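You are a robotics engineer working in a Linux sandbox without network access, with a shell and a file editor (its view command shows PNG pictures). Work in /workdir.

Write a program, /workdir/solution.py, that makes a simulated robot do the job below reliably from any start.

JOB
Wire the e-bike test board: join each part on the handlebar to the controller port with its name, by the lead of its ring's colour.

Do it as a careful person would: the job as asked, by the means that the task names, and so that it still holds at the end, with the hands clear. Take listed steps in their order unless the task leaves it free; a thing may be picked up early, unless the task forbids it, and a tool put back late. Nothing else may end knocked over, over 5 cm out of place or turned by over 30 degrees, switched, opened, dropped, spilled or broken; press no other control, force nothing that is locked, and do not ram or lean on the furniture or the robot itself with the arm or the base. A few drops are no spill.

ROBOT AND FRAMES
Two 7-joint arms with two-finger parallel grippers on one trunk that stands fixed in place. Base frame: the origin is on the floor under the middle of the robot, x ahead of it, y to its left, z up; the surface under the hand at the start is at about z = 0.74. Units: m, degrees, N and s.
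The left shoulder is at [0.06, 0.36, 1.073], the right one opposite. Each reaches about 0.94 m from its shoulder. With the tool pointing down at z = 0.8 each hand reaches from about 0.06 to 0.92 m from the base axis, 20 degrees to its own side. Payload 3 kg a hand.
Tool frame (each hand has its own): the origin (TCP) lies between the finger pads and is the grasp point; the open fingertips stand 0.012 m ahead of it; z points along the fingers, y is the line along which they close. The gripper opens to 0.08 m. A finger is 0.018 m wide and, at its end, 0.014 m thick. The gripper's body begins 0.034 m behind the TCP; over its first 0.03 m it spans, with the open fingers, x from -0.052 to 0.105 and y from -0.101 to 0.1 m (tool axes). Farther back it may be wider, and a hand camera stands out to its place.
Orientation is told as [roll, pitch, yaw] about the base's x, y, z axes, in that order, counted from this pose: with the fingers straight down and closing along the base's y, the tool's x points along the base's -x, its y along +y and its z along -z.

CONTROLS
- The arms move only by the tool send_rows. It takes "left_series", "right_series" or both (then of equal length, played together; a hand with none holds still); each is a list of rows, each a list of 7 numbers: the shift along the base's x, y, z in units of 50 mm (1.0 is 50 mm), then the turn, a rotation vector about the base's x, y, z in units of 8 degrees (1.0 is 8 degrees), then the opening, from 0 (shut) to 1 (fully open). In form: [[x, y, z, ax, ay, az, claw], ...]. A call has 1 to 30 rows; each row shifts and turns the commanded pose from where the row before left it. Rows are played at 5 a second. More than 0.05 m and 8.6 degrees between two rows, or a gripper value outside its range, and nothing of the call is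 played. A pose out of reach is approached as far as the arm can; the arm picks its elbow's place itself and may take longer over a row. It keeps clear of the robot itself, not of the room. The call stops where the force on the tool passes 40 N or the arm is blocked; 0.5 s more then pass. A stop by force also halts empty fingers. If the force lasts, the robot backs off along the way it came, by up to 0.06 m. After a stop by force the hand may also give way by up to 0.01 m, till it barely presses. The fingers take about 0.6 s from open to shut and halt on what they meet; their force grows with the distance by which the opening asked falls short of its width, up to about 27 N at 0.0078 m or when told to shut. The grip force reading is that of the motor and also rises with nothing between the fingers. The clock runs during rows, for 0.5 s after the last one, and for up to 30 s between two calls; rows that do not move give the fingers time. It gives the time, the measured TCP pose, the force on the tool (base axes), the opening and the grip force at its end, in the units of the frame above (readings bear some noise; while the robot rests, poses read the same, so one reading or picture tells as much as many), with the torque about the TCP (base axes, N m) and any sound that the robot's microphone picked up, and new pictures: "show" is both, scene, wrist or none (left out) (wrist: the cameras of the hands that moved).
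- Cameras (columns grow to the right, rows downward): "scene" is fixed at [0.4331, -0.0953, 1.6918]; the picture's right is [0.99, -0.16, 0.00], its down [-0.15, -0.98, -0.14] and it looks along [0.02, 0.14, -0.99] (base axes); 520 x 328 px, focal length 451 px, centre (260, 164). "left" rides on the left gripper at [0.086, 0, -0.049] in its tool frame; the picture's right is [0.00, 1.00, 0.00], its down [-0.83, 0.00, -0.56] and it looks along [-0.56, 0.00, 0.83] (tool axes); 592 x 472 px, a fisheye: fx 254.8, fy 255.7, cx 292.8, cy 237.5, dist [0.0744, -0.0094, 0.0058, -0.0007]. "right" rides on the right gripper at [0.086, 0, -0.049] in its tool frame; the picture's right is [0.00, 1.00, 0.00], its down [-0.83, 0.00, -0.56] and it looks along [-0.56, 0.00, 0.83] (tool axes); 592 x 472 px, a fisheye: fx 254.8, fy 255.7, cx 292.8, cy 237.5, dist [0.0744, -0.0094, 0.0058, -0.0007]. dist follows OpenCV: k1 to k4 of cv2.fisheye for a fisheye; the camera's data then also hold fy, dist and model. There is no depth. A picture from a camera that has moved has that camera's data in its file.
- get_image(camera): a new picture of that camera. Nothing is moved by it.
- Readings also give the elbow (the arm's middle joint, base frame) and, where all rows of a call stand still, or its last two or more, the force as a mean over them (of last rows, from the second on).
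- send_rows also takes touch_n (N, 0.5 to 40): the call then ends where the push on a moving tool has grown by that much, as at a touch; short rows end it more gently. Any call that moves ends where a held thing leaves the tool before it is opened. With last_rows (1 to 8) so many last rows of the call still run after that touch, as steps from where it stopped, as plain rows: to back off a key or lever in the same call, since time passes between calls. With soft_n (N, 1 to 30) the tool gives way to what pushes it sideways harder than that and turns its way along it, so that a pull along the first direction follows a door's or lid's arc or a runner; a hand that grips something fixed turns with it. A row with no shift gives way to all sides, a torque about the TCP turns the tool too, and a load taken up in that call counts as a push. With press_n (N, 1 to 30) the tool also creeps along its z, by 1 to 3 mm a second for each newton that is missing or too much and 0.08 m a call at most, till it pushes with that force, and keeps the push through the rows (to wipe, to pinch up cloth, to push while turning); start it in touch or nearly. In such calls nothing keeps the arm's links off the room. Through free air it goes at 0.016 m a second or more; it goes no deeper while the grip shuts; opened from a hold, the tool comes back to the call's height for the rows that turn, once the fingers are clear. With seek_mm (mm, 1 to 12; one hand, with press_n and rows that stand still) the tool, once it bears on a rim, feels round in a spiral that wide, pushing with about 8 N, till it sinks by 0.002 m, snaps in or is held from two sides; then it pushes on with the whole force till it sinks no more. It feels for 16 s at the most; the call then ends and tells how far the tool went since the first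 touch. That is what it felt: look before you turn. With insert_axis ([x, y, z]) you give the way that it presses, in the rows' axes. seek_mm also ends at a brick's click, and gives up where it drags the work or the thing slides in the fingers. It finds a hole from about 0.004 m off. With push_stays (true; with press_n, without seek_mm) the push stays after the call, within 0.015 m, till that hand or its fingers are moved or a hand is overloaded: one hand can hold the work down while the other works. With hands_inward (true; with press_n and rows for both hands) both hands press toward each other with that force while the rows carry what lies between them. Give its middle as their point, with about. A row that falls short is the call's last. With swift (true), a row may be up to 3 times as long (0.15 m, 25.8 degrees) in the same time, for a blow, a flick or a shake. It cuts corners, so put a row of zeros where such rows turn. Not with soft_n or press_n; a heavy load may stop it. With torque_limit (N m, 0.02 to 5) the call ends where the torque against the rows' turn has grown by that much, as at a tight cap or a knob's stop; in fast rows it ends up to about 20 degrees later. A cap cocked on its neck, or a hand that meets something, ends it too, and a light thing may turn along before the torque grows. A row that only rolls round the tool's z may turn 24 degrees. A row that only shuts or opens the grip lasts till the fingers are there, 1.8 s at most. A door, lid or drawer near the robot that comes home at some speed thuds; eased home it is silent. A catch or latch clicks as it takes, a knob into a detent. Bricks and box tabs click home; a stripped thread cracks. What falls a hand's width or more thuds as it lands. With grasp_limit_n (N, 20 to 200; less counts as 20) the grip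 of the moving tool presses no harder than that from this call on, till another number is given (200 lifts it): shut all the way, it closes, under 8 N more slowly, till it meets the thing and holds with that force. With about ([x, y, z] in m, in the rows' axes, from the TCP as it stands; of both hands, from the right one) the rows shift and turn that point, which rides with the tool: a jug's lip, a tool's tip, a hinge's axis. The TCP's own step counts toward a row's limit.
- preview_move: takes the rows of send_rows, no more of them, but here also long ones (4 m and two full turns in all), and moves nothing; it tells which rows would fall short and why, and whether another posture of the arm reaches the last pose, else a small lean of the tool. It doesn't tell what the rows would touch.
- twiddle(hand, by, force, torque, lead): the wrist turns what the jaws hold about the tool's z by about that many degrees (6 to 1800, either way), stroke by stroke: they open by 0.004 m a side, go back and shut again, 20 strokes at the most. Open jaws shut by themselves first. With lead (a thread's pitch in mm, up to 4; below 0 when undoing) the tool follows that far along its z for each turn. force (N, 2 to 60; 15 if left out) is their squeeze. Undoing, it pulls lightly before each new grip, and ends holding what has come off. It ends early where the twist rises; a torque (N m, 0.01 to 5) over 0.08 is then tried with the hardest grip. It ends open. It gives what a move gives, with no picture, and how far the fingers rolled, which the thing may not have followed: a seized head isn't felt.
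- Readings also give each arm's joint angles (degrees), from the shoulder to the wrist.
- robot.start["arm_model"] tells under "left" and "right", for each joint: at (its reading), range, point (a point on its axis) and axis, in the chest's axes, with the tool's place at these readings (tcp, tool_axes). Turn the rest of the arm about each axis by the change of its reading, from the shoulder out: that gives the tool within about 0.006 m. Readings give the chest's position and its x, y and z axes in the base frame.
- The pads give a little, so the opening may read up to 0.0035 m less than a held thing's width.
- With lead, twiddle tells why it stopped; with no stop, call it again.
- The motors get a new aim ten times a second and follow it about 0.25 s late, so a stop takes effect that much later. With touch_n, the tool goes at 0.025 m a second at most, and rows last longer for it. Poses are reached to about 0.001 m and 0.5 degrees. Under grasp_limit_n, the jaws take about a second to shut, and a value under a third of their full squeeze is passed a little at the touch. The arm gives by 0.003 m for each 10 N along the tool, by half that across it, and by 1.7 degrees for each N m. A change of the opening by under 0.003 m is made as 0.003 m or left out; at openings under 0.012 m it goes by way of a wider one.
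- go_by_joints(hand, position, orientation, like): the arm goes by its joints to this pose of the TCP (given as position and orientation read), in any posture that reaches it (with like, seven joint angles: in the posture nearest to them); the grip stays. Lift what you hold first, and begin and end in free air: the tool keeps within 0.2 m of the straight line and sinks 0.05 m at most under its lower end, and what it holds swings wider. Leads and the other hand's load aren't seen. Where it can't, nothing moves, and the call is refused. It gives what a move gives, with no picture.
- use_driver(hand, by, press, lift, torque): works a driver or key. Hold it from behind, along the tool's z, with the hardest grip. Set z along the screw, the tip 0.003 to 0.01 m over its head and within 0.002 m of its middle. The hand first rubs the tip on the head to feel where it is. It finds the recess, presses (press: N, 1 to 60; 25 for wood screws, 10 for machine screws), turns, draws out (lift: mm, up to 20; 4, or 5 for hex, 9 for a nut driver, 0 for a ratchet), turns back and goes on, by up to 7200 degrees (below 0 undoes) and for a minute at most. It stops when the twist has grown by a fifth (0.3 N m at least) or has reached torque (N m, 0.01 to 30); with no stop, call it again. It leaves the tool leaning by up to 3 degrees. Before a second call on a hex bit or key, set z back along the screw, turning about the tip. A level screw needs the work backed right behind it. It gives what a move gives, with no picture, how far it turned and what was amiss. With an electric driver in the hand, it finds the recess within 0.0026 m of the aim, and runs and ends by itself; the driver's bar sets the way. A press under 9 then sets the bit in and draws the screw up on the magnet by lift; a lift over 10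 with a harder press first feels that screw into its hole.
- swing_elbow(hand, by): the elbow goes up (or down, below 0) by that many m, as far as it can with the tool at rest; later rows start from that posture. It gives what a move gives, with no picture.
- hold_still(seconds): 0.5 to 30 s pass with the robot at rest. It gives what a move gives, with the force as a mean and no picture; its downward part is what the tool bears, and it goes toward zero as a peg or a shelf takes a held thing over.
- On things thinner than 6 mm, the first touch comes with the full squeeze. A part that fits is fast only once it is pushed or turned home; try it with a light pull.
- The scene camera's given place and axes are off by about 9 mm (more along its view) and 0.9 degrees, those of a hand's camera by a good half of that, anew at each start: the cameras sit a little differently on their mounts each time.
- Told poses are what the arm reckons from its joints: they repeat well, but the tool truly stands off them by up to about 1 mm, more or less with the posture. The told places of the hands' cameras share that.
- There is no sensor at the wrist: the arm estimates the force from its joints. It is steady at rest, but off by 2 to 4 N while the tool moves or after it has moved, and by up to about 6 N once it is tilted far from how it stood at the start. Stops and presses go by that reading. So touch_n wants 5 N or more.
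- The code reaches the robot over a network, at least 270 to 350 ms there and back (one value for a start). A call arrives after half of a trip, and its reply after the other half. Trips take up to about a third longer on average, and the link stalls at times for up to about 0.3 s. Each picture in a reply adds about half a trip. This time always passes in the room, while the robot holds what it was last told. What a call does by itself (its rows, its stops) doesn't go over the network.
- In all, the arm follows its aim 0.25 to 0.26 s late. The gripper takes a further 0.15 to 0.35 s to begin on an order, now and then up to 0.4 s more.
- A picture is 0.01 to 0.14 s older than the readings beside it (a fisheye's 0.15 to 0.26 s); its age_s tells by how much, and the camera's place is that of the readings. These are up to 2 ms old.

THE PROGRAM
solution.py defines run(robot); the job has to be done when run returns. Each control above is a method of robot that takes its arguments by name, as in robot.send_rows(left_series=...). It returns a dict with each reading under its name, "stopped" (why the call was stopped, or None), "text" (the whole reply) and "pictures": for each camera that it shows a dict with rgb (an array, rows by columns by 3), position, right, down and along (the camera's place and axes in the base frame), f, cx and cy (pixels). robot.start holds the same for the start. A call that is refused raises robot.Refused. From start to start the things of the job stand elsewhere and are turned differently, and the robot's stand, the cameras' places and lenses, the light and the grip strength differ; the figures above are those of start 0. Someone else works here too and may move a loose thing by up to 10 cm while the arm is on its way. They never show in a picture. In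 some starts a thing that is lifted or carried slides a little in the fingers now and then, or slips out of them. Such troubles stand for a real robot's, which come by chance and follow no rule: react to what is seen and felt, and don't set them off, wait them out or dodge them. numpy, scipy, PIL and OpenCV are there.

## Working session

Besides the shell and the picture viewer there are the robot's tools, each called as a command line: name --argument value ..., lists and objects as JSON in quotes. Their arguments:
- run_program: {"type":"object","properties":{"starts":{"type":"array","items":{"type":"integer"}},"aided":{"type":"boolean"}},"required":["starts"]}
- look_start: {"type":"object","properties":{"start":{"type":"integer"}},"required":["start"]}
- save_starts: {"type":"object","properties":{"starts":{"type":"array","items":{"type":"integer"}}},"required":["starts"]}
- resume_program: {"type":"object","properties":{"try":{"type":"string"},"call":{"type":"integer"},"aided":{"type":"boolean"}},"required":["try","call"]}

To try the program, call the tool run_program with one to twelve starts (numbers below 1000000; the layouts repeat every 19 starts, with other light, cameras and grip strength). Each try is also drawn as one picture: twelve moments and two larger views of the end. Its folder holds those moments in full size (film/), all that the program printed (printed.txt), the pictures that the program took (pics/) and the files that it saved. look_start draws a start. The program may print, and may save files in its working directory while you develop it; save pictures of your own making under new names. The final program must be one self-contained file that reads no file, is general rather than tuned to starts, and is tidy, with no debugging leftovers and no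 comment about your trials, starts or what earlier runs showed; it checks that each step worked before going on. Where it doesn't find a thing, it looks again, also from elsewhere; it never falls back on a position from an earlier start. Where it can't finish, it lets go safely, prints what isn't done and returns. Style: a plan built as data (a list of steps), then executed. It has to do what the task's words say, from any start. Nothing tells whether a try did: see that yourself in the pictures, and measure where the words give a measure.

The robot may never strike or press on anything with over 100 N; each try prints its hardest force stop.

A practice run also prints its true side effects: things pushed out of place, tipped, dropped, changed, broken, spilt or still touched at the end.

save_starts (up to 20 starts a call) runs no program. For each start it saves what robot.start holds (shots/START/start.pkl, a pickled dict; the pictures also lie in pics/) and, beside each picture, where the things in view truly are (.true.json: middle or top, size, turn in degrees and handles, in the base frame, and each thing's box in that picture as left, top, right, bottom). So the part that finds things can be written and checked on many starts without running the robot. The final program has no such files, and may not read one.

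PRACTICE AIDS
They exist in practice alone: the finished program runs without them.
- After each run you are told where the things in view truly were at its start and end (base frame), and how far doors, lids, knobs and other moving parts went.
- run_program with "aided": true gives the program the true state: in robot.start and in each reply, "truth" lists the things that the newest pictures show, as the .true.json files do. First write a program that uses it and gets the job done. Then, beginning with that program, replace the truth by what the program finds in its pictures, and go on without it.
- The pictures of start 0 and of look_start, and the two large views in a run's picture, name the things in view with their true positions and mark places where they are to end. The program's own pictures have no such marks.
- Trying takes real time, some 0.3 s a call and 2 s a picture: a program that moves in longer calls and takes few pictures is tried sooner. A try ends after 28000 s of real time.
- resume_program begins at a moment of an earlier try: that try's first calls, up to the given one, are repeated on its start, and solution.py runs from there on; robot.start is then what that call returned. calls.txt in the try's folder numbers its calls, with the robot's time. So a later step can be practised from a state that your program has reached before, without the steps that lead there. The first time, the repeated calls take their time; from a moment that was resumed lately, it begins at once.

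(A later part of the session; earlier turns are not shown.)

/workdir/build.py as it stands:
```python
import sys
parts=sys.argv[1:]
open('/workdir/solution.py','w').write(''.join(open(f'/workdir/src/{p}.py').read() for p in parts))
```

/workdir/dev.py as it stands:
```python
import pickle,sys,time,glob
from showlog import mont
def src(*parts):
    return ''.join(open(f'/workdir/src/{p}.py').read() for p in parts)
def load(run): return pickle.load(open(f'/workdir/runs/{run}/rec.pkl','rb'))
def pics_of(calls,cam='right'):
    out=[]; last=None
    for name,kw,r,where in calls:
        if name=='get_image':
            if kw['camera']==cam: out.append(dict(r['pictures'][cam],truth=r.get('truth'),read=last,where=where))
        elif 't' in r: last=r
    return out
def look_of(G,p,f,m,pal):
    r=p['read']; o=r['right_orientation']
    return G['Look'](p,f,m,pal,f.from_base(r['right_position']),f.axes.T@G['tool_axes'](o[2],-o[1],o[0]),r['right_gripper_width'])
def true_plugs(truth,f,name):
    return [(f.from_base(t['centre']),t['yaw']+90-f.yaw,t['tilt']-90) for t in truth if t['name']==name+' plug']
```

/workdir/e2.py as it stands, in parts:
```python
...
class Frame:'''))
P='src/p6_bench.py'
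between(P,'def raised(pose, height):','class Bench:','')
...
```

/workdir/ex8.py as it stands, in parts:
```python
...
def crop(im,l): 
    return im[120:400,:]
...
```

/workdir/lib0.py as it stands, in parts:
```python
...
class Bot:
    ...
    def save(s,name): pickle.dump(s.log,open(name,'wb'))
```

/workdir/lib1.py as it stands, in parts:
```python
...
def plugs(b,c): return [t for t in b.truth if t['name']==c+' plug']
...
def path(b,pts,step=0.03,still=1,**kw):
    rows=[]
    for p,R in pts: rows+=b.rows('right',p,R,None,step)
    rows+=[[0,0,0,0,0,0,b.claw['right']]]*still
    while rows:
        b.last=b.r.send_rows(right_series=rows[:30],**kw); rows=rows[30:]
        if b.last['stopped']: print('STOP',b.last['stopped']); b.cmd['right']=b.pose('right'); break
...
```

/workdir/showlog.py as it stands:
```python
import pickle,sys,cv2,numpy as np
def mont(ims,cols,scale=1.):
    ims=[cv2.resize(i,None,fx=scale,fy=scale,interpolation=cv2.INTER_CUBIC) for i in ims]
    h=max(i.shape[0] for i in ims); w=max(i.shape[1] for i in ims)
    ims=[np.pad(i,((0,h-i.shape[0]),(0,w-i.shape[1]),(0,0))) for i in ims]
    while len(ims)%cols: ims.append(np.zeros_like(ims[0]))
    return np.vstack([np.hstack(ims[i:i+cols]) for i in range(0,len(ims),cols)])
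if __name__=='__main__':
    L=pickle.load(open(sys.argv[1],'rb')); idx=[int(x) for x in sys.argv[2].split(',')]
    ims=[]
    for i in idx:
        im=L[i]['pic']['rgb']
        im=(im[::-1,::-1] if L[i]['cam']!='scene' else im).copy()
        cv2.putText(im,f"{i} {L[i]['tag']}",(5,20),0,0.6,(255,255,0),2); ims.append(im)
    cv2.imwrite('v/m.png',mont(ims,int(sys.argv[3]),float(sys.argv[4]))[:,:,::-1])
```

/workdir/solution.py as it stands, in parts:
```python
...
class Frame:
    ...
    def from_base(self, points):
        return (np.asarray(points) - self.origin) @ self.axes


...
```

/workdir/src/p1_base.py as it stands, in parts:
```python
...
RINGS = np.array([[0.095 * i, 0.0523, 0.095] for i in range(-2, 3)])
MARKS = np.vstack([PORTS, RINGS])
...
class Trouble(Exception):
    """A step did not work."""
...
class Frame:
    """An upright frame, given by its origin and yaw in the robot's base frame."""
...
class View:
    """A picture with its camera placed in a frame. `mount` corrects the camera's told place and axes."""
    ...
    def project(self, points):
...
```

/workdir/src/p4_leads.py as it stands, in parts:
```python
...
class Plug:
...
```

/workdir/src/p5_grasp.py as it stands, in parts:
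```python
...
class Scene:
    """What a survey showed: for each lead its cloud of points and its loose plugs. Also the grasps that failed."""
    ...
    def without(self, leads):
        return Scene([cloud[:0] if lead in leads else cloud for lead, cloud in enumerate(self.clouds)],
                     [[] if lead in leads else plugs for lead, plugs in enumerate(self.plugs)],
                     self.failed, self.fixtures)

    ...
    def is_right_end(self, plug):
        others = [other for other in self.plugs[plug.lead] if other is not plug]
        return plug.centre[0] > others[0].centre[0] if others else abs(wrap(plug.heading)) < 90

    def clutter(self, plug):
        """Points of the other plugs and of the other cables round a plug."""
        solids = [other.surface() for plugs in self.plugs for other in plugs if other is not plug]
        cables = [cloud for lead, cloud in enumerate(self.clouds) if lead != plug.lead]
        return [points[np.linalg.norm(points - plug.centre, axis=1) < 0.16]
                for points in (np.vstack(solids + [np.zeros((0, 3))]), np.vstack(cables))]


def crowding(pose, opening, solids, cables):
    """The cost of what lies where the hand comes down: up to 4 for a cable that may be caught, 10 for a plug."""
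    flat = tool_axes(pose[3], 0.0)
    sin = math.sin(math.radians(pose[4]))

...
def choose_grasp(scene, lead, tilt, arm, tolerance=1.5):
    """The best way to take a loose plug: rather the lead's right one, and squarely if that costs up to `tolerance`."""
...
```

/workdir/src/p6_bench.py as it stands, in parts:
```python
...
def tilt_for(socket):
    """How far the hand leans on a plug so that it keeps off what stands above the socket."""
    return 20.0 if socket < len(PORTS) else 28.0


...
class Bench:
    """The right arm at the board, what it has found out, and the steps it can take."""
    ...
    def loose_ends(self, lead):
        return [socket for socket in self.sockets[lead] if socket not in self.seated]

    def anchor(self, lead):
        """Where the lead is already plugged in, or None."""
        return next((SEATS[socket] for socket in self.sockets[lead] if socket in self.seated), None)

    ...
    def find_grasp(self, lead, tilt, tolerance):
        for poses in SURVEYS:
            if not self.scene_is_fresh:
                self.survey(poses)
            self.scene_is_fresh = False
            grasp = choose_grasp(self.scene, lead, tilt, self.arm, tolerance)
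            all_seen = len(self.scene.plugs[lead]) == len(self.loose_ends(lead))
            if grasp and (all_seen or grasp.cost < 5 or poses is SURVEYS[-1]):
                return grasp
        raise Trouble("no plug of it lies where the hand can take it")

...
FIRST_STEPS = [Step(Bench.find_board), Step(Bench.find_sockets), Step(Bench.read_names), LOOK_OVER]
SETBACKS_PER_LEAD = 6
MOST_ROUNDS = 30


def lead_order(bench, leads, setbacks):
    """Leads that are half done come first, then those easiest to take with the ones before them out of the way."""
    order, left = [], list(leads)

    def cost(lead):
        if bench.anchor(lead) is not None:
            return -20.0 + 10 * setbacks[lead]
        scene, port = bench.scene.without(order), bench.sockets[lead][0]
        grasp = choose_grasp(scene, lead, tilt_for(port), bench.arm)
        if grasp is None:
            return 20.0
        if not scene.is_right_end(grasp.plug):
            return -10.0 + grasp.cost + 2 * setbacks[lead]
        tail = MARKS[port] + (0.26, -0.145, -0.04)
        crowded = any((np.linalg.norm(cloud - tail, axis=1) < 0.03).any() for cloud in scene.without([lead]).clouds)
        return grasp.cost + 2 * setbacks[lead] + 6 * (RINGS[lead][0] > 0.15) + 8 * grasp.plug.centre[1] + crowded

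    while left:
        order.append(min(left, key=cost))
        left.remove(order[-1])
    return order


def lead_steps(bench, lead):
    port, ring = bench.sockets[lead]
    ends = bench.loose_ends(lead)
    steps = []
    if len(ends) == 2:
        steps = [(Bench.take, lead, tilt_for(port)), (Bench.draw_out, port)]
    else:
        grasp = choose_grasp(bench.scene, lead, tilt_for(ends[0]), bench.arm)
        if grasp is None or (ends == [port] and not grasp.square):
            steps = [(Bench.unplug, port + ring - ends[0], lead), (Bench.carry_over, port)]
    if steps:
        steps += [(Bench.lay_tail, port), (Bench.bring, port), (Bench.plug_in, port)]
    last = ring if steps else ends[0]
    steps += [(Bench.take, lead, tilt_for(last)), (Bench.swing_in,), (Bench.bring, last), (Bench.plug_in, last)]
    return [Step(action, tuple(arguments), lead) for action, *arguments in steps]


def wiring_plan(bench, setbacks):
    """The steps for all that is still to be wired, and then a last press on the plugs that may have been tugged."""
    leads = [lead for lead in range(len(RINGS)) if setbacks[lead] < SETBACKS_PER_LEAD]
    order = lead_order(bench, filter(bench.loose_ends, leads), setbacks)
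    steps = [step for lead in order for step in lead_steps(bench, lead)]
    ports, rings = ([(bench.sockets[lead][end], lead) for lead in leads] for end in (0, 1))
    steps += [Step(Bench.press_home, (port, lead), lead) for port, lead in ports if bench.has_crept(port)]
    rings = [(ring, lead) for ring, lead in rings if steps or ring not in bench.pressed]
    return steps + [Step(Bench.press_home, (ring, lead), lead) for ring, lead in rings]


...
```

View /workdir/runs/069_start1016/film.png

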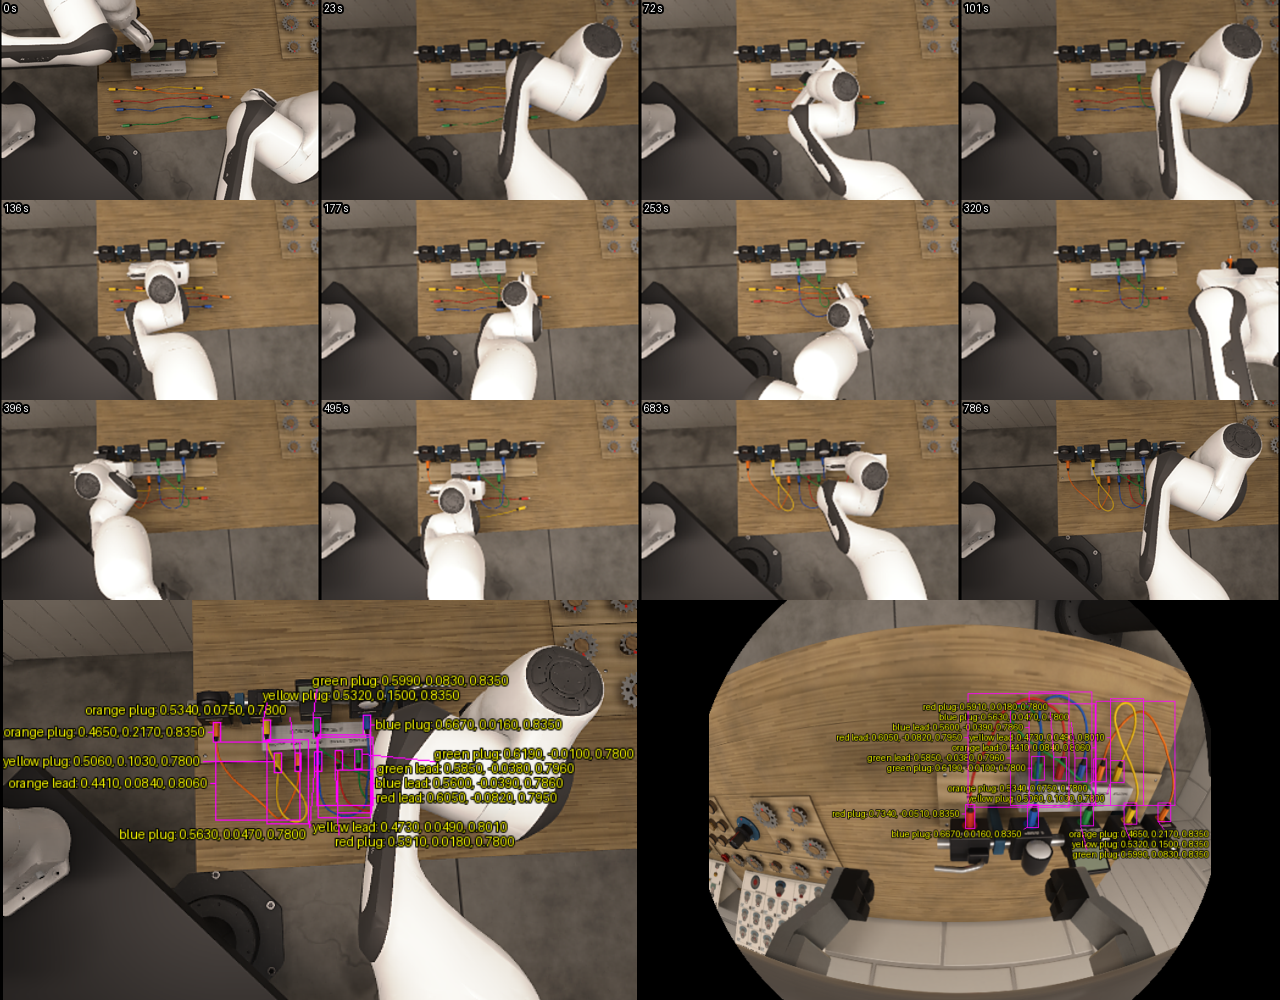

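```bash
cd /workdir && python - <<'E'
from PIL import Image
import json,numpy as np
from dev import *
exec(src('p1_base'))
f=Frame((0.5717,0.0563,0.74),-45)
m=Image.new('RGB',(1800,1000))
for k,n in enumerate(('323','325','328','392','394','396')):
    p=json.load(open(f'runs/069_start1016/pics/{n}_right.json')); im=Image.open(f'runs/069_start1016/pics/{n}_right.png').convert('RGB')
    p={**p,'rgb':np.array(im)}; p['position']=np.array(p['position'])
    v=View(p,f); x,y=v.project(np.array([-0.06,-0.014,0.04]))
    m.paste(im.crop((int(x-60),int(y-50),int(x+60),int(y+50))).resize((600,500),Image.LANCZOS),(600*(k%3),500*(k//3)))
m.save('v/m.png')
E
```

```text
(no output)
```

View /workdir/v/m.png

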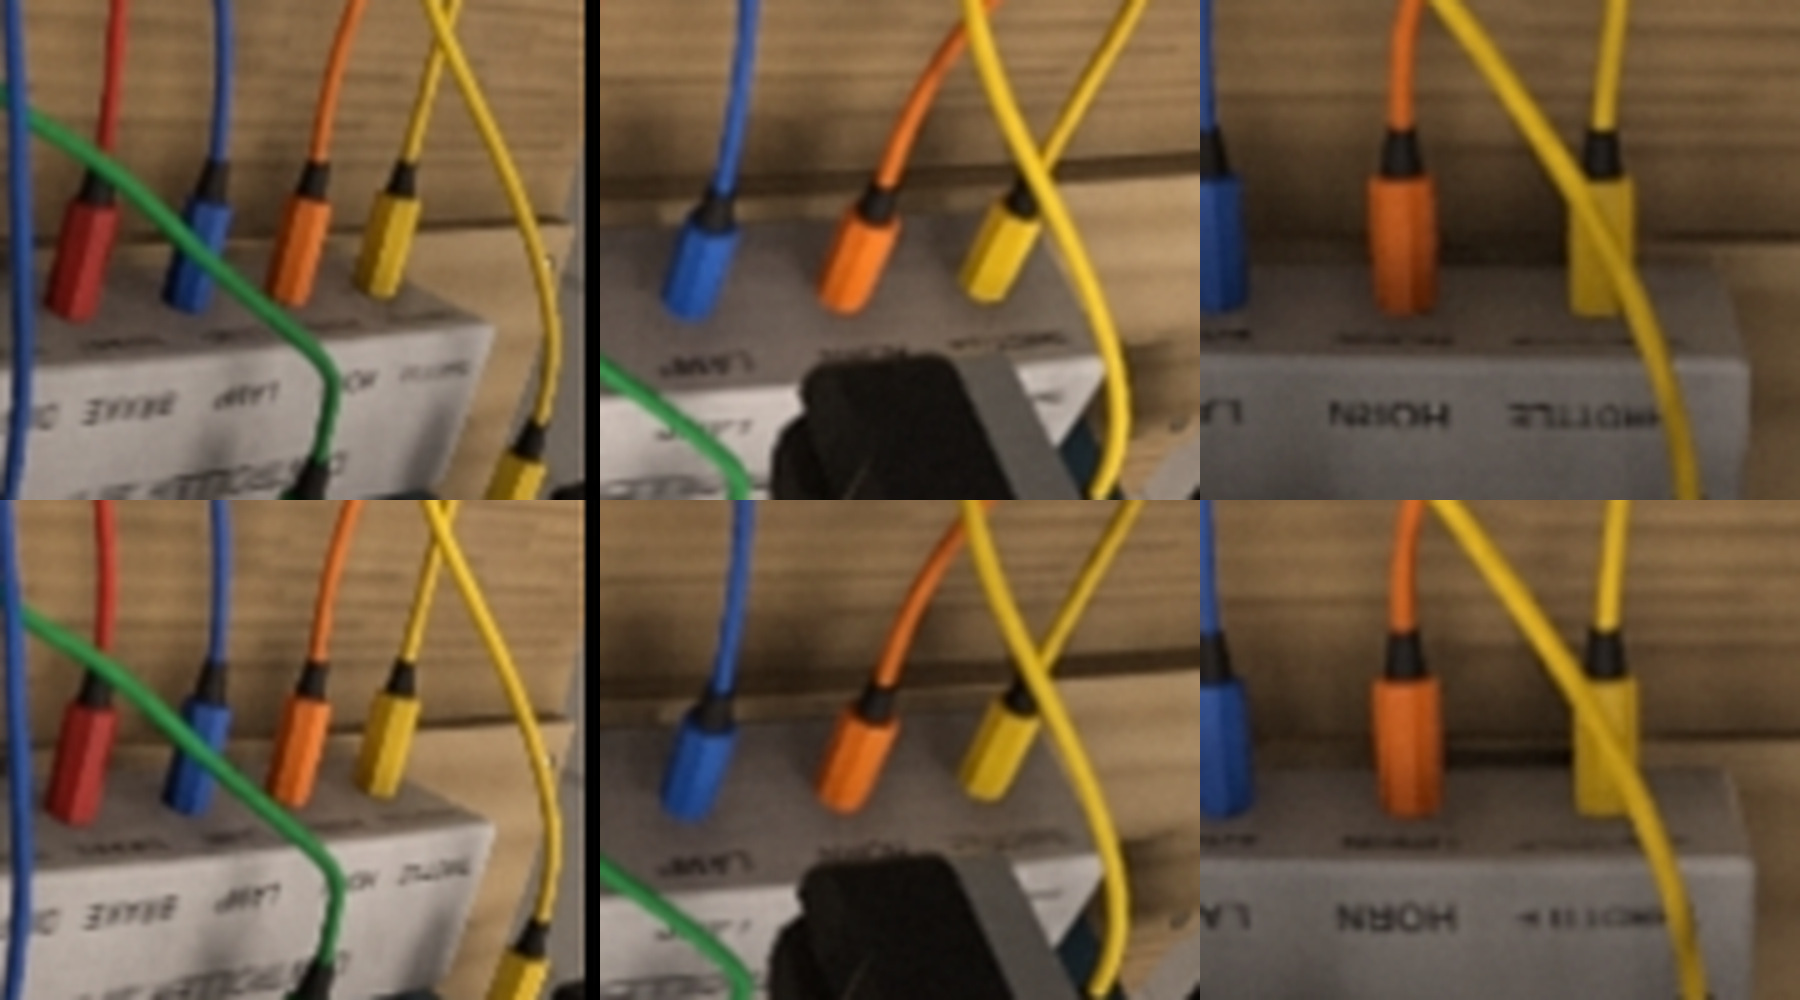

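```bash
cd /workdir && python build.py p1_base p2_board p3_read p4_leads p5_grasp p6_bench dev_rec && echo built
```

```text
built
```

run_program --starts '[1015,1019]' --aided true

```text
start 1015: the program ran to its end; ended at 915 s after 404 calls; force stops 0; side effects: none; picture: runs/070_start1015/film.png
truly, at the start (base frame, m): orange lead middle [0.524, -0.107, 0.743]; orange plug middle [0.396, 0.017, 0.746], turned 46.0 degrees; orange plug middle [0.652, -0.231, 0.746], turned -134.0 degrees; yellow lead middle [0.574, 0.004, 0.743]; yellow plug middle [0.443, 0.123, 0.746], turned 48.0 degrees; yellow plug middle [0.706, -0.116, 0.746], turned -132.0 degrees; green lead middle [0.423, -0.041, 0.743]; green plug middle [0.292, 0.079, 0.746], turned 48.0 degrees; green plug middle [0.554, -0.161, 0.746], turned -132.0 degrees; blue lead middle [0.465, -0.013, 0.743]; blue plug middle [0.342, 0.115, 0.746], turned 44.0 degrees; blue plug middle [0.588, -0.142, 0.746], turned -136.0 degrees; red lead middle [0.539, -0.038, 0.743]; red plug middle [0.421, 0.095, 0.746], turned 42.0 degrees; red plug middle [0.657, -0.171, 0.746], turned -138.0 degrees
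truly, at the end (base frame, m): orange lead middle [0.435, 0.088, 0.799]; orange plug middle [0.465, 0.218, 0.835], turned -45.0 degrees; orange plug middle [0.534, 0.075, 0.78], turned -45.0 degrees; yellow lead middle [0.466, 0.052, 0.793]; yellow plug middle [0.532, 0.15, 0.834], turned -44.0 degrees; yellow plug middle [0.506, 0.103, 0.78], turned -45.0 degrees; green lead middle [0.581, -0.038, 0.795]; green plug middle [0.599, 0.083, 0.835], turned -45.0 degrees; green plug middle [0.619, -0.01, 0.78], turned -45.0 degrees; blue lead middle [0.56, -0.039, 0.786]; blue plug middle [0.667, 0.016, 0.835], turned -45.0 degrees; blue plug middle [0.563, 0.047, 0.78], turned -45.0 degrees; red lead middle [0.605, -0.081, 0.794]; red plug middle [0.734, -0.051, 0.835], turned -45.0 degrees; red plug middle [0.591, 0.018, 0.78], turned -45.0 degrees
All five leads are wired.
real s 1228 cpu 80 sim 914.5

start 1019: the program ran to its end; ended at 984 s after 418 calls; force stops 0; side effects: none; picture: runs/070_start1019/film.png
truly, at the start (base frame, m): orange lead middle [0.507, -0.099, 0.743]; orange plug middle [0.377, 0.022, 0.746], turned 47.0 degrees; orange plug middle [0.636, -0.221, 0.746], turned -133.0 degrees; yellow lead middle [0.525, 0.059, 0.746]; yellow plug middle [0.39, 0.173, 0.746], turned 46.0 degrees; yellow plug middle [0.676, -0.033, 0.758], turned -112.0 degrees; green lead middle [0.441, -0.067, 0.743]; green plug middle [0.316, 0.06, 0.746], turned 45.0 degrees; green plug middle [0.566, -0.193, 0.746], turned -135.0 degrees; blue lead middle [0.591, -0.024, 0.746]; blue plug middle [0.486, 0.119, 0.746], turned -149.0 degrees; blue plug middle [0.721, -0.144, 0.746], turned 52.0 degrees; red lead middle [0.557, -0.076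, 0.743]; red plug middle [0.443, 0.061, 0.746], turned 40.0 degrees; red plug middle [0.672, -0.212, 0.746], turned -140.0 degrees
truly, at the end (base frame, m): orange lead middle [0.436, 0.088, 0.8]; orange plug middle [0.465, 0.218, 0.835], turned -45.0 degrees; orange plug middle [0.534, 0.075, 0.78], turned -45.0 degrees; yellow lead middle [0.468, 0.051, 0.796]; yellow plug middle [0.532, 0.15, 0.835], turned -45.0 degrees; yellow plug middle [0.506, 0.103, 0.78], turned -45.0 degrees; green lead middle [0.582, -0.038, 0.795]; green plug middle [0.599, 0.083, 0.835], turned -45.0 degrees; green plug middle [0.619, -0.01, 0.78], turned -45.0 degrees; blue lead middle [0.563, -0.042, 0.789]; blue plug middle [0.667, 0.016, 0.835], turned -43.0 degrees; blue plug middle [0.563, 0.047, 0.78], turned -45.0 degrees; red lead middle [0.605, -0.082, 0.794]; red plug middle [0.734, -0.051, 0.835], turned -45.0 degrees; red plug middle [0.591, 0.018, 0.78], turned -45.0 degrees
All five leads are wired.
real s 1334 cpu 87 sim 983.4
```

```bash
cd /workdir && cp final_069.py solution.py && grep -v "send_rows$\|get_image$" runs/069_start1015/calls.txt | cut -c1-200; echo; grep -v "send_rows$\|get_image$" runs/069_start1019/calls.txt | cut -c1-200; cat runs/069_start1015/pics/004_right.json; cat > hov.py <<'E'
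import json,glob,sys,numpy as np
from dev import *
exec(src('p1_base'))
f=Frame((0.5717,0.0563,0.74),-45)
for fn in sorted(glob.glob(f'runs/{sys.argv[1]}/pics/*_right.json')):
    p=json.load(open(fn)); r,d,a=(np.array(p[k]) for k in('right','down','along'))
    x=-0.83*d-0.56*a; z=-0.56*d+0.83*a; tcp=np.array(p['position'])-0.086*x+0.049*z
    q=f.from_base(tcp); xb=-x@f.axes; h=np.degrees(np.arctan2(xb[1],xb[0])); l=np.degrees(np.arcsin(xb[2]))
    if q[2]<0.1 and q[2]>0.062 : print(fn[-14:-11],(q*1e3).round(),round(h),round(l),end=' | ')
E
python hov.py 069_start1015; echo; echo; python hov.py 069_start1019
```

```text
13 22.9 s go_by_joints
31 71.5 s go_by_joints
49 115.0 s go_by_joints
152 375.2 s go_by_joints
223 534.9 s go_by_joints
313 738.7 s go_by_joints
338 792.3 s go_by_joints
385 900.5 s go_by_joints
410 952.1 s go_by_joints
440 1023.2 s go_by_joints
465 1074.0 s go_by_joints
521 1192.2 s go_by_joints
586 1326.4 s go_by_joints

13 24.0 s go_by_joints
31 75.7 s go_by_joints
53 126.6 s go_by_joints
222 530.8 s go_by_joints
247 587.5 s go_by_joints
331 790.4 s go_by_joints
431 1024.3 s go_by_joints
456 1079.5 s go_by_joints
520 1217.1 s go_by_joints
{"position": [0.4513, -0.0745, 0.9396], "right": [-0.704, 0.7102, 0.003], "down": [0.3105, 0.3038, 0.9007], "along": [0.6387, 0.635, -0.4344], "f": 254.8, "cx": 292.8, "cy": 237.5, "fy": 255.7, "dist": [0.0744, -0.0094, 0.0058, -0.0007], "model": "fisheye", "age_s": 0.219}026 [-139.  -47.   69.] 37 15 | 050 [156. -39.  71.] 74 29 | 074 [ 296. -101.   70.] -2 20 | 089 [-81. -46.  67.] 90 20 | 110 [ 162. -111.   69.] -105 15 | 131 [ 149. -136.   70.] 28 28 | 145 [ 149. -138.   71.] -152 0 | 158 [-208. -184.   70.] -177 20 | 175 [ 80. -46.  66.] 90 20 | 195 [ 337. -119.   69.] 41 16 | 213 [ 329. -102.   70.] 19 28 | 239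 [ 315. -150.   70.] 12 20 | 253 [-41. -44.  66.] 90 20 | 272 [ 219. -132.   70.] 10 15 | 291 [ 208. -133.   73.] -6 0 | 310 [ 179. -169.   71.] 12 28 | 323 [ 194. -163.   73.] 11 0 | 336 [ 192. -164.   69.] -169 0 | 349 [ 178. -116.   69.] 20 28 | 368 [ 164. -128.   70.] 20 28 | 394 [ 172. -161.   73.] 118 0 | 412 [ 294. -110.   71.] 0 20 | 425 [  0. -46.  67.] 90 21 | 443 [ 232. -135.   70.] 22 28 | 470 [216. -98.  69.] -1 20 | 482 [ 41. -46.  65.] 90 20 | 501 [ 243. -130.   71.] 37 28 | 566 [-39. -49.  65.] 90 20 | 585 [ 225. -123.   70.] 14 28 | 

027 [-214.  -47.   70.] 20 15 | 051 [116. -30.  71.] 78 28 | 079 [314. -98.  71.] 0 20 | 094 [-79. -43.  66.] 90 20 | 114 [ 184. -121.   73.] 29 0 | 134 [ 161. -123.   74.] 13 0 | 154 [ 142. -162.   73.] -22 1 | 174 [ 176. -119.   75.] 11 0 | 193 [ 139. -158.   74.] 13 29 | 211 [ 162. -124.   69.] 13 28 | 238 [ 170. -183.   71.] -14 20 | 251 [ 80. -45.  69.] 90 21 | 270 [ 331. -108.   71.] 2 28 | 297 [ 354. -164.   71.] -10 20 | 310 [  1. -45.  68.] 90 20 | 328 [ 223. -134.   70.] 16 28 | 341 [ 218. -137.   70.] 16 28 | 355 [ 230. -135.   73.] -162 0 | 367 [ 242. -154.   68.] 120 0 | 386 [ 334. -108.   71.] 0 20 | 399 [-38. -43.  69.] 90 20 | 417 [ 220. -125.   71.] 12 28 | 435 [ 190. -150.   70.] 13 28 | 460 [276. -57.  70.] 11 20 | 472 [ 41. -44.  66.] 90 21 | 491 [ 308. -138.   70.] 6 29 | 517 [272. -95.  70.] 16 28 | 
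```

```bash
cd /workdir && python - <<'E'
from PIL import Image,ImageDraw
L=[('1015',n) for n in('110','131','145','272','291','310','323','336')]+[('1019',n) for n in ('328','341','355','367')]
m=Image.new('RGB',(4*460,3*400))
for k,(s,n) in enumerate(L):
    im=Image.open(f'runs/069_start{s}/pics/{n}_right.png').convert('RGB').crop((293-138,100,293+138,340)).resize((460,400),Image.LANCZOS)
    ImageDraw.Draw(im).text((5,5),s+' '+n,fill='white'); m.paste(im,(460*(k%4),400*(k//4)))
m.save('v/m.png')
E
```

```text
(no output)
```

View /workdir/v/m.png

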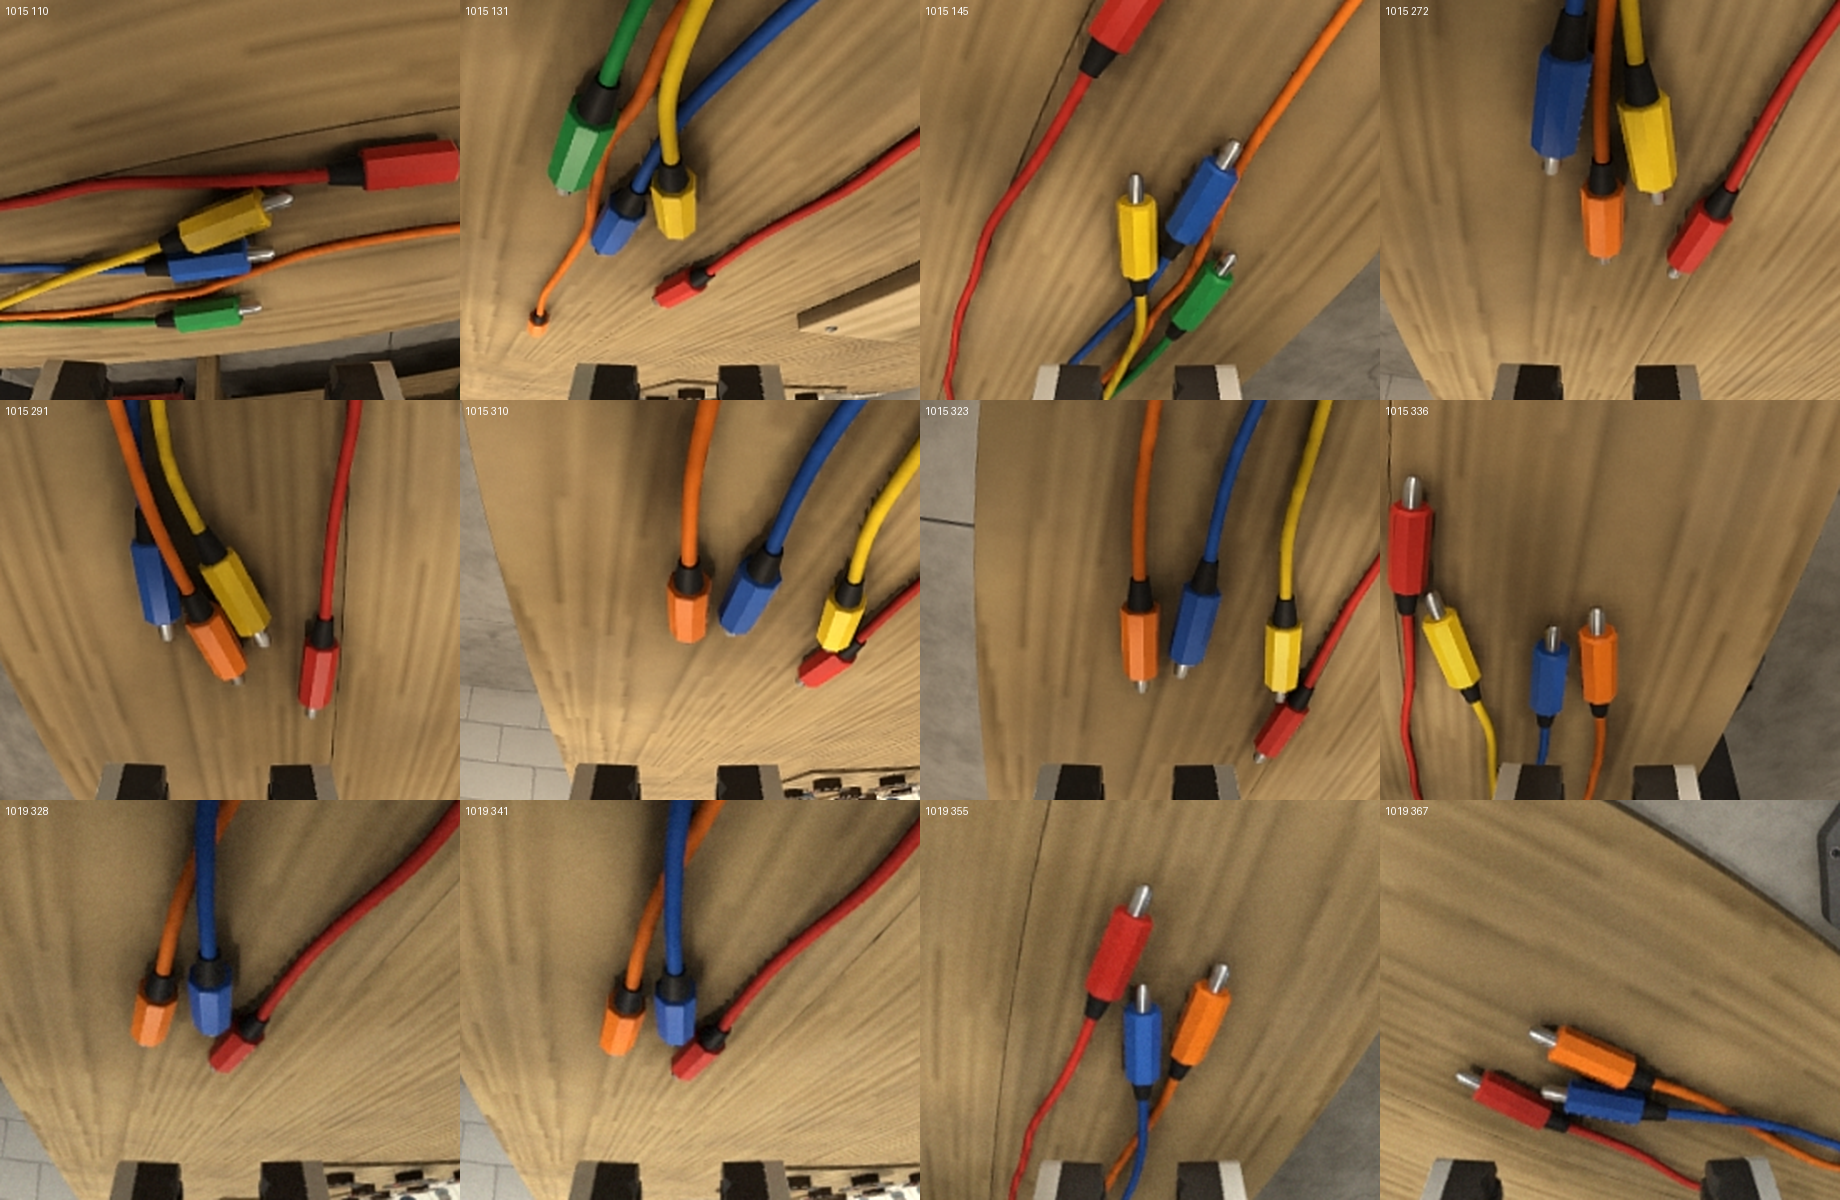

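```bash
cd /workdir && cat > st13.py <<'E'
from dev import *
import numpy as np,glob,os,collections
exec(src('p1_base','p2_board','p3_read','p4_leads','p5_grasp'))
rows=[]
for r in sorted(glob.glob('runs/0[5-9]?_*')):
    if not os.path.exists(r+'/rec.pkl') or r[5:8]<'055': continue
    try: st,calls,notes=load(os.path.basename(r))
    except Exception: continue
    scene=None
    for n in notes:
        if n[1]=='scene':
            d=n[2]
            try: scene=Scene(d['clouds'],[[Plug(**p) for p in ps] for ps in d['plugs']],[])
            except Exception: scene=None
        if n[1]=='hover' and scene:
            g=n[2]; i=n[0]; lead=g['plug']['lead']
            if not scene.plugs[lead]: continue
            plug=min(scene.plugs[lead],key=lambda p:np.linalg.norm(p.centre-g['plug']['centre']))
            solids,cables=scene.clutter(plug)
            c=crowding(np.array(g['pose']),g['opening'],solids,cables[:0]); cc=crowding(np.array(g['pose']),g['opening'],solids[:0],cables)
            nxt=calls[i:i+5]
            tried=any('pick' in x[3] for x in nxt[:1]); closed=any('close_on' in x[3] for x in nxt); ok=closed and any('carry' in x[3] and 'let_go' not in x[3] for x in nxt)
            rows.append((r[5:],i,c,cc,g['cost'],g['square'],len(scene.plugs[lead]),tried,closed,ok))
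T=[x for x in rows if x[7]]
print(len(rows),len(T),len({x[0] for x in rows}),'runs')
for lo,hi in ((0,.1),(.1,5),(5,9.9),(9.9,11)):
    s=[x for x in T if lo<=x[2]<hi]; print('plug cost',lo,hi,len(s),'closed',sum(x[8] for x in s),'ok',sum(x[9] for x in s))
for lo,hi in ((0,.5),(.5,1.5),(1.5,2.5),(2.5,9)):
    s=[x for x in T if x[2]<.1 and lo<=x[3]<hi]; print('cable cost',lo,hi,len(s),'closed',sum(x[8] for x in s),'ok',sum(x[9] for x in s))
for x in T:
    if not x[9] or x[2]>.1: print(x[0],x[1],np.round(x[2:5],1),x[5:])
E
python st13.py
```

```text
727 719 52 runs
plug cost 0 0.1 716 closed 712 ok 712
plug cost 0.1 5 1 closed 1 ok 1
plug cost 5 9.9 0 closed 0 ok 0
plug cost 9.9 11 2 closed 0 ok 0
cable cost 0 0.5 657 closed 655 ok 655
cable cost 0.5 1.5 37 closed 36 ok 36
cable cost 1.5 2.5 10 closed 10 ok 10
cable cost 2.5 9 12 closed 11 ok 11
057_start330 167 [10.   2.  13.9] (False, 1, True, False, False)
057_start330 180 [10.   1.7 13.9] (False, 1, True, False, False)
067_start1006 185 [0. 0. 0.] (True, 2, True, False, False)
067_start1006 197 [0.  0.  0.7] (True, 2, True, False, False)
067_start711 104 [0.  3.3 3.3] (True, 1, True, False, False)
067_start711 133 [0.  0.7 0.7] (True, 1, True, False, False)
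067_start713 86 [ 3.3  4.  11. ] (False, 1, True, True, True)
```

```bash
cd /workdir && cat > st14.py <<'E'
from dev import *
import numpy as np,glob,os,collections
exec(src('p1_base','p2_board','p3_read','p4_leads','p5_grasp'))
PORT={0:1,1:0,2:4,3:2,4:3}; names='OYGBR'
T=[];per=collections.defaultdict(list)
for r in sorted(glob.glob('runs/0[5-9]?_*')):
    if not os.path.exists(r+'/rec.pkl') or r[5:8]<'060': continue
    try: st,calls,notes=load(os.path.basename(r))
    except Exception: continue
    layout=int(r.split('start')[1].split('_')[0])%19
    want=None; seq=''
    for n in notes:
        if n[1]=='step' and n[2][0]=='plug_in' and n[2][1][0]<5: want=n[2][2]
        if n[1]=='step' and n[2][0]=='swing_in': want=None
        if n[1]=='scene' and want is not None:
            ps=n[2]['plugs']
            if len(ps[want])==1:
                c=ps[want][0]['centre']; d=min([(np.linalg.norm(p['centre']-c),l) for l,q in enumerate(ps) if l!=want for p in q]+[(9,0)])
                T.append((want,*(1e3*(c-MARKS[PORT[want]]*(1,1,0)))))
                seq+=names[want]+(f'({names[d[1]].lower()}{d[0]*1e3:.0f})' if d[0]<0.04 else '')
            else: seq+=names[want]+'?'
            want=None
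    per[layout].append(seq)
T=np.array(T); ok=T[:,3]>0
for l in range(5):
    s=T[(T[:,0]==l)&ok]; print(names[l],len(s),np.percentile(s[:,1],[10,50,90]).round(),np.percentile(s[:,2],[10,50,90]).round())
for k in sorted(per): print(k,*per[k],sep='  ')
E
python st14.py
```

```text
O 36 [254. 258. 266.] [-136. -127. -112.]
Y 36 [252. 258. 263.] [-136. -128. -113.]
G 36 [246. 256. 260.] [-163. -126. -120.]
B 36 [238. 242. 256.] [-151. -126. -118.]
R 36 [207. 211. 274.] [-143. -124. -120.]
0  GOBYR?R  GO(r38)BYR  GOB?BYR
1  GOBYR  GOBYR
2  GOB?BYR  GOBYR
3  GOBYR
4  GO(y17)BYR
8  Y(b30)O(r32)GBR  Y(b33)OGBR  Y(b33)OGBR
9  GB(o38)OYR  G?B(g28)Y(r37)OGR
10  Y(r24)BOGR  Y(r29)BOGR
11  GOBYR  GOBYR
12  Y(b30)GOB(r34)R  GOB(r36)YR  YGOB(r31)R  YGOB(r36)R
13  OGB(r38)YR
14  GO(r30)B(r27)YR  GO(r26)B(r25)YR
15  B(o36)OGYR  BOG?GYR
16  GOBYR  GOBYR
17  GOBYR  GO(r38)BY(r34)R
18  GOBYR  GOBYR  GOBYR  GOBYR  GOBY?YR
```

```bash
cd /workdir && cat xb.sh; cat src/x_cfg.py; cat src/x_fault.py; ls src; sed -n 100,135p runs/069_start1015/calls.txt | tr '\n' ';'; echo; sed -n 275,300p runs/069_start1019/calls.txt | tr '\n' ';'; ls runs/069_start1015/pics | grep png | sed -n 12,32p | tr '\n' ' '
```

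```text
python build.py "$@" && sed -i 's/model = robot.start\["arm_model"\]\[side\]/model = {"point": [[0.06, -0.36, 0]]}/' solution.py

GAIN, DROPS = 0, 3


_plain_run = run
class _Faulty:
    """dev only: brightens the right camera and/or opens the fingers now and then while a plug is carried"""
    def __init__(s, robot):
        s._r = robot; s.start = robot.start; s.Refused = robot.Refused
        s.rng = np.random.default_rng(int(abs(robot.start['right_position'][0]) * 1e4)); s.left = DROPS
        s.gain = max(1.0, GAIN / np.median(robot.start['pictures']['right']['rgb'][94:377, 148:444, 1]))
    def __getattr__(s, name): return getattr(s._r, name)
    def get_image(s, camera):
        r = s._r.get_image(camera=camera)
        if camera == 'right':
            p = r['pictures']['right']; p['rgb'] = (p['rgb'] * s.gain).clip(0, 255).astype(np.uint8)
        return r
    def send_rows(s, **kw):
        import inspect
        where = [fr.function for fr in inspect.stack(0)[1:8]]; rows = kw.get('right_series')
        if rows and 'carry' in where and rows[0][6] == 0 and len(rows) > 3 and s.left and s.rng.random() < 0.05:
            s.left -= 1; k = s.rng.integers(1, len(rows) - 1)
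            s._r.send_rows(right_series=rows[:k]); r = s._r.send_rows(right_series=[[0] * 6 + [0.25]] * 5)
            print('DROP', where[where.index('carry') + 1], 't', round(r['t']), round(r['right_position'][2] - 0.74, 2))
            r = s._r.send_rows(right_series=[[0] * 6 + [0.0]] * 4); r['stopped'] = 'the held thing left the tool'
            return r
        return s._r.send_rows(**kw)
def run(robot): _plain_run(_Faulty(robot))
dev_rec.py
p1_base.py
p2_board.py
p3_read.py
p4_leads.py
p5_grasp.py
p6_bench.py
x_cfg.py
x_dbg.py
x_fault.py
x_high.py
x_ins.py
x_lay.py
x_lay2.py
x_lay3.py
x_lay4.py
x_lay5.py
x_lay6.py
x_lay7.py
x_lay8.py
x_obl.py
x_rock.py
x_see.py
x_see2.py
x_survey.py
100 235.5 s get_image;101 238.1 s send_rows;102 238.5 s get_image;103 246.9 s send_rows;104 247.3 s get_image;105 251.3 s send_rows;106 253.5 s send_rows;107 254.9 s send_rows;108 257.9 s send_rows;109 259.8 s send_rows;110 260.1 s get_image;111 262.7 s send_rows;112 263.1 s get_image;113 265.7 s send_rows;114 266.0 s get_image;115 277.3 s send_rows;116 277.6 s get_image;117 281.4 s send_rows;118 283.7 s send_rows;119 285.1 s send_rows;120 289.6 s send_rows;121 291.5 s send_rows;122 291.9 s get_image;123 294.5 s send_rows;124 294.8 s get_image;125 297.4 s send_rows;126 297.7 s get_image;127 309.1 s send_rows;128 309.4 s get_image;129 313.2 s send_rows;130 315.2 s send_rows;131 317.1 s send_rows;132 320.9 s send_rows;133 327.9 s send_rows;134 330.9 s send_rows;135 333.3 s send_rows;
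275 657.0 s send_rows;276 659.6 s send_rows;277 661.6 s send_rows;278 662.0 s get_image;279 664.7 s send_rows;280 665.1 s get_image;281 667.9 s send_rows;282 668.2 s get_image;283 674.9 s send_rows;284 675.4 s get_image;285 679.0 s send_rows;286 681.4 s send_rows;287 682.9 s send_rows;288 686.4 s send_rows;289 688.3 s send_rows;290 688.8 s get_image;291 691.4 s send_rows;292 691.9 s get_image;293 694.6 s send_rows;294 694.9 s get_image;295 703.9 s send_rows;296 704.3 s get_image;297 708.1 s send_rows;298 710.1 s send_rows;299 712.4 s send_rows;300 714.0 s send_rows;026_right.png 042_right.png 044_right.png 047_right.png 050_right.png 066_right.png 068_right.png 071_right.png 074_right.png 089_right.png 102_right.png 104_right.png 107_right.png 110_right.png 124_right.png 126_right.png 128_right.png 131_right.png 137_right.png 140_right.png 142_right.png 
```

```bash
cd /workdir && cp -r src src_bak8 && python - <<'E'
def sub(p,old,new):
    s=open(p).read(); assert s.count(old)==1,(p,old); open(p,'w').write(s.replace(old,new))
p='src/p5_grasp.py'
sub(p,'''                for points in (np.vstack(solids + [np.zeros((0, 3))]), np.vstack(cables))]
''','''                for points in (np.vstack(solids + [np.zeros((0, 3))]), np.vstack(cables))]

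    def blocks(self, grasp):
        """Whether a finger would come down on another plug."""
        solids, cables = self.clutter(grasp.plug)
        return crowding(grasp.pose, grasp.opening, solids, cables[:0]) >= 10.0
''')
p='src/p6_bench.py'
sub(p,'''            all_seen = len(self.scene.plugs[lead]) == len(self.loose_ends(lead))
''','''            if grasp and self.anchor(lead) is not None and self.scene.blocks(grasp):
                raise Trouble("its free plug lies against another one")
            all_seen = len(self.scene.plugs[lead]) == len(self.loose_ends(lead))
''')
s=open(p).read()
old=s[s.index('def lead_order('):s.index('    if steps:\n        steps += [(Bench.lay_tail')]
new='''def urgency(bench, scene, lead, setbacks):
    """The lower, the sooner a lead is wired: first a half-done one, then one to be taken by its left end.

    Leads wait for those that lie in their way, and the one for the rightmost ring would hang over the others.
    """
    port, grasp = bench.sockets[lead][0], choose_grasp(scene, lead, tilt_for(bench.loose_ends(lead)[0]), bench.arm)
    if bench.anchor(lead) is not None:
        return 15.0 if grasp and scene.blocks(grasp) else -20.0 + 10 * setbacks
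    if grasp is None:
        return 20.0
    if not scene.is_right_end(grasp.plug):
        return -10.0 + grasp.cost + 2 * setbacks
    tail, others = MARKS[port] + TAIL_OFFSET, scene.without([lead])
    crowded = (any((np.linalg.norm(cloud - tail, axis=1) < 0.03).any() for cloud in others.clouds)
               + 2 * any(np.linalg.norm(plug.centre - tail) < 0.035 for plugs in others.plugs for plug in plugs))
    return grasp.cost + 2 * setbacks + 6 * (RINGS[lead][0] > 0.15) + 8 * grasp.plug.centre[1] + crowded


def lead_steps(bench, scene, lead):
    port, ring = bench.sockets[lead]
    ends = bench.loose_ends(lead)
    steps = []
    if len(ends) == 2:
        steps = [(Bench.take, lead, tilt_for(port)), (Bench.draw_out, port)]
    else:
        grasp = choose_grasp(scene, lead, tilt_for(ends[0]), bench.arm)
        if grasp is None or scene.blocks(grasp) or (ends == [port] and not grasp.square):
            steps = [(Bench.unplug, port + ring - ends[0], lead), (Bench.carry_over, port)]
'''
s=s.replace(old,new)
old='''    order = lead_order(bench, filter(bench.loose_ends, leads), setbacks)
    steps = [step for lead in order for step in lead_steps(bench, lead)]
'''
new='''    scene, waiting, steps = bench.scene, list(filter(bench.loose_ends, leads)), []
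    while waiting:
        first = min(waiting, key=lambda lead: urgency(bench, scene, lead, setbacks[lead]))
        steps += lead_steps(bench, scene, first)
        waiting.remove(first)
        scene = scene.without([first])
'''
assert old in s; s=s.replace(old,new)
s=s.replace('''SETBACKS_PER_LEAD = 6
''','''TAIL_OFFSET = (0.258, -0.137, -0.034)    # from a port to where the other plug of its lead comes to lie
SETBACKS_PER_LEAD = 8
''').replace('def urgency(','def turn_of(').replace('lambda lead: urgency(','lambda lead: turn_of(')
open(p,'w').write(s)
E
cat > ord.py <<'E'
# first plan's order, old against new rule
from dev import *
import numpy as np,glob,os,types,sys,collections
def env(d):
    G={}; exec(''.join(open(f'/workdir/{d}/{p}.py').read() for p in ('p1_base','p2_board','p3_read','p4_leads','p5_grasp','p6_bench')),G); G['note']=lambda *a:None; return G
envs=[env('src_bak8'),env('src')]
PORT={0:1,1:0,2:4,3:2,4:3}; per=collections.defaultdict(list)
for r in sorted(glob.glob('runs/0[67]?_*')):
    if not os.path.exists(r+'/rec.pkl') or r[5:8]<'063': continue
    st,calls,notes=load(os.path.basename(r)); d=next((n for n in notes if n[1]=='scene'),None)
    if d is None or 'arm_model' not in st or 'chest position' not in st: continue
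    res=[]
    for G in envs:
        b=G['Bench'](types.SimpleNamespace(start=st)); b.arm.frame=G['Frame'](*d[3]); s=d[2]
        b.scene=G['Scene'](s['clouds'],[[G['Plug'](**p) for p in ps] for ps in s['plugs']],[],[tuple(map(np.array,f)) for f in s['fixtures']])
        b.sockets=[(PORT[l],5+l) for l in range(5)]
        res.append(''.join('OYGBR'[st_.lead] for st_ in G['wiring_plan'](b,[0]*5) if st_.action.__name__=='draw_out'))
    per[int(r.split('start')[1].split('_')[0])%19].append(res[0]+('' if res[0]==res[1] else '>'+res[1]))
for k in sorted(per): print(k,*per[k])
E
python ord.py
```

```text
0 GOBYR GOBYR GOBYR
1 GOBYR GOBYR
2 GOBYR GOBYR
3 GOBYR
4 GOBYR
8 YOGBR YOGBR YOGBR
9 GBOYR GBOYR
10 YBOGR>YOBGR YBOGR>YOBGR
11 GOBYR GOBYR
12 YGOBR YGOBR YGOBR YGOBR
13 OGBYR
14 GOBYR GOBYR
15 BOGYR BOGYR
16 GOBYR GOBYR
17 GOBYR GOBYR
18 GOBYR GOBYR GOBYR GOBYR GOBYR
```

```bash
cd /workdir && sed -i 's/TAIL_OFFSET = (0.258, -0.137, -0.034)/TAIL_OFFSET = (0.258, -0.13, -0.034)/' src/p6_bench.py && python ord.py | grep ">" ; cat > ord2.py <<'E'
from dev import *
import numpy as np,types,sys
exec(src('p1_base','p2_board','p3_read','p4_leads','p5_grasp','p6_bench'))
PORT={0:1,1:0,2:4,3:2,4:3}
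st,calls,notes=load(sys.argv[1]); d=next(n for n in notes if n[1]=='scene')
b=Bench(types.SimpleNamespace(start=st)); b.arm.frame=Frame(*d[3]); s=d[2]
b.scene=Scene(s['clouds'],[[Plug(**p) for p in ps] for ps in s['plugs']],[],[tuple(map(np.array,f)) for f in s['fixtures']])
b.sockets=[(PORT[l],5+l) for l in range(5)]
print([[(p.centre[:2]*1e3).round().tolist() for p in ps] for ps in b.scene.plugs])
sc=b.scene; w=list(range(5))
while w:
    c={l:round(turn_of(b,sc,l,0),2) for l in w}; f=min(c,key=c.get); print({'OYGBR'[l]:float(v) for l,v in c.items()}); w.remove(f); sc=sc.without([f])
E
python ord2.py 068_start732; python ord2.py 068_start734
```

```text
8 YOGBR>YGOBR YOGBR>YGOBR YOGBR>YGOBR
10 YBOGR>YOBGR YBOGR>YOBGR
[[[-57.0, -155.0], [296.0, -141.0]], [[168.0, -29.0], [-184.0, -45.0]], [[-205.0, -180.0], [147.0, -184.0]], [[-122.0, -131.0], [229.0, -175.0]], [[-204.0, -102.0], [150.0, -104.0]]]
{'O': -1.13, 'Y': -3.04, 'G': -0.18, 'B': -0.4, 'R': 9.59}
{'O': -1.13, 'G': -0.18, 'B': -0.4, 'R': 9.59}
{'G': -1.18, 'B': -1.4, 'R': 6.59}
{'G': -1.47, 'R': 6.59}
{'R': 6.59}
[[[-114.0, -162.0], [240.0, -151.0]], [[-211.0, -46.0], [136.0, 10.0]], [[-183.0, -178.0], [171.0, -181.0]], [[-104.0, -16.0], [246.0, -36.0]], [[259.0, -120.0], [-94.0, -88.0]]]
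{'O': -0.2, 'Y': -3.26, 'G': -1.45, 'B': 4.66, 'R': 5.22}
{'O': -0.2, 'G': -1.45, 'B': 4.66, 'R': 5.22}
{'O': -0.2, 'B': 4.66, 'R': 5.22}
{'B': 4.66, 'R': 5.04}
{'R': 5.04}
```

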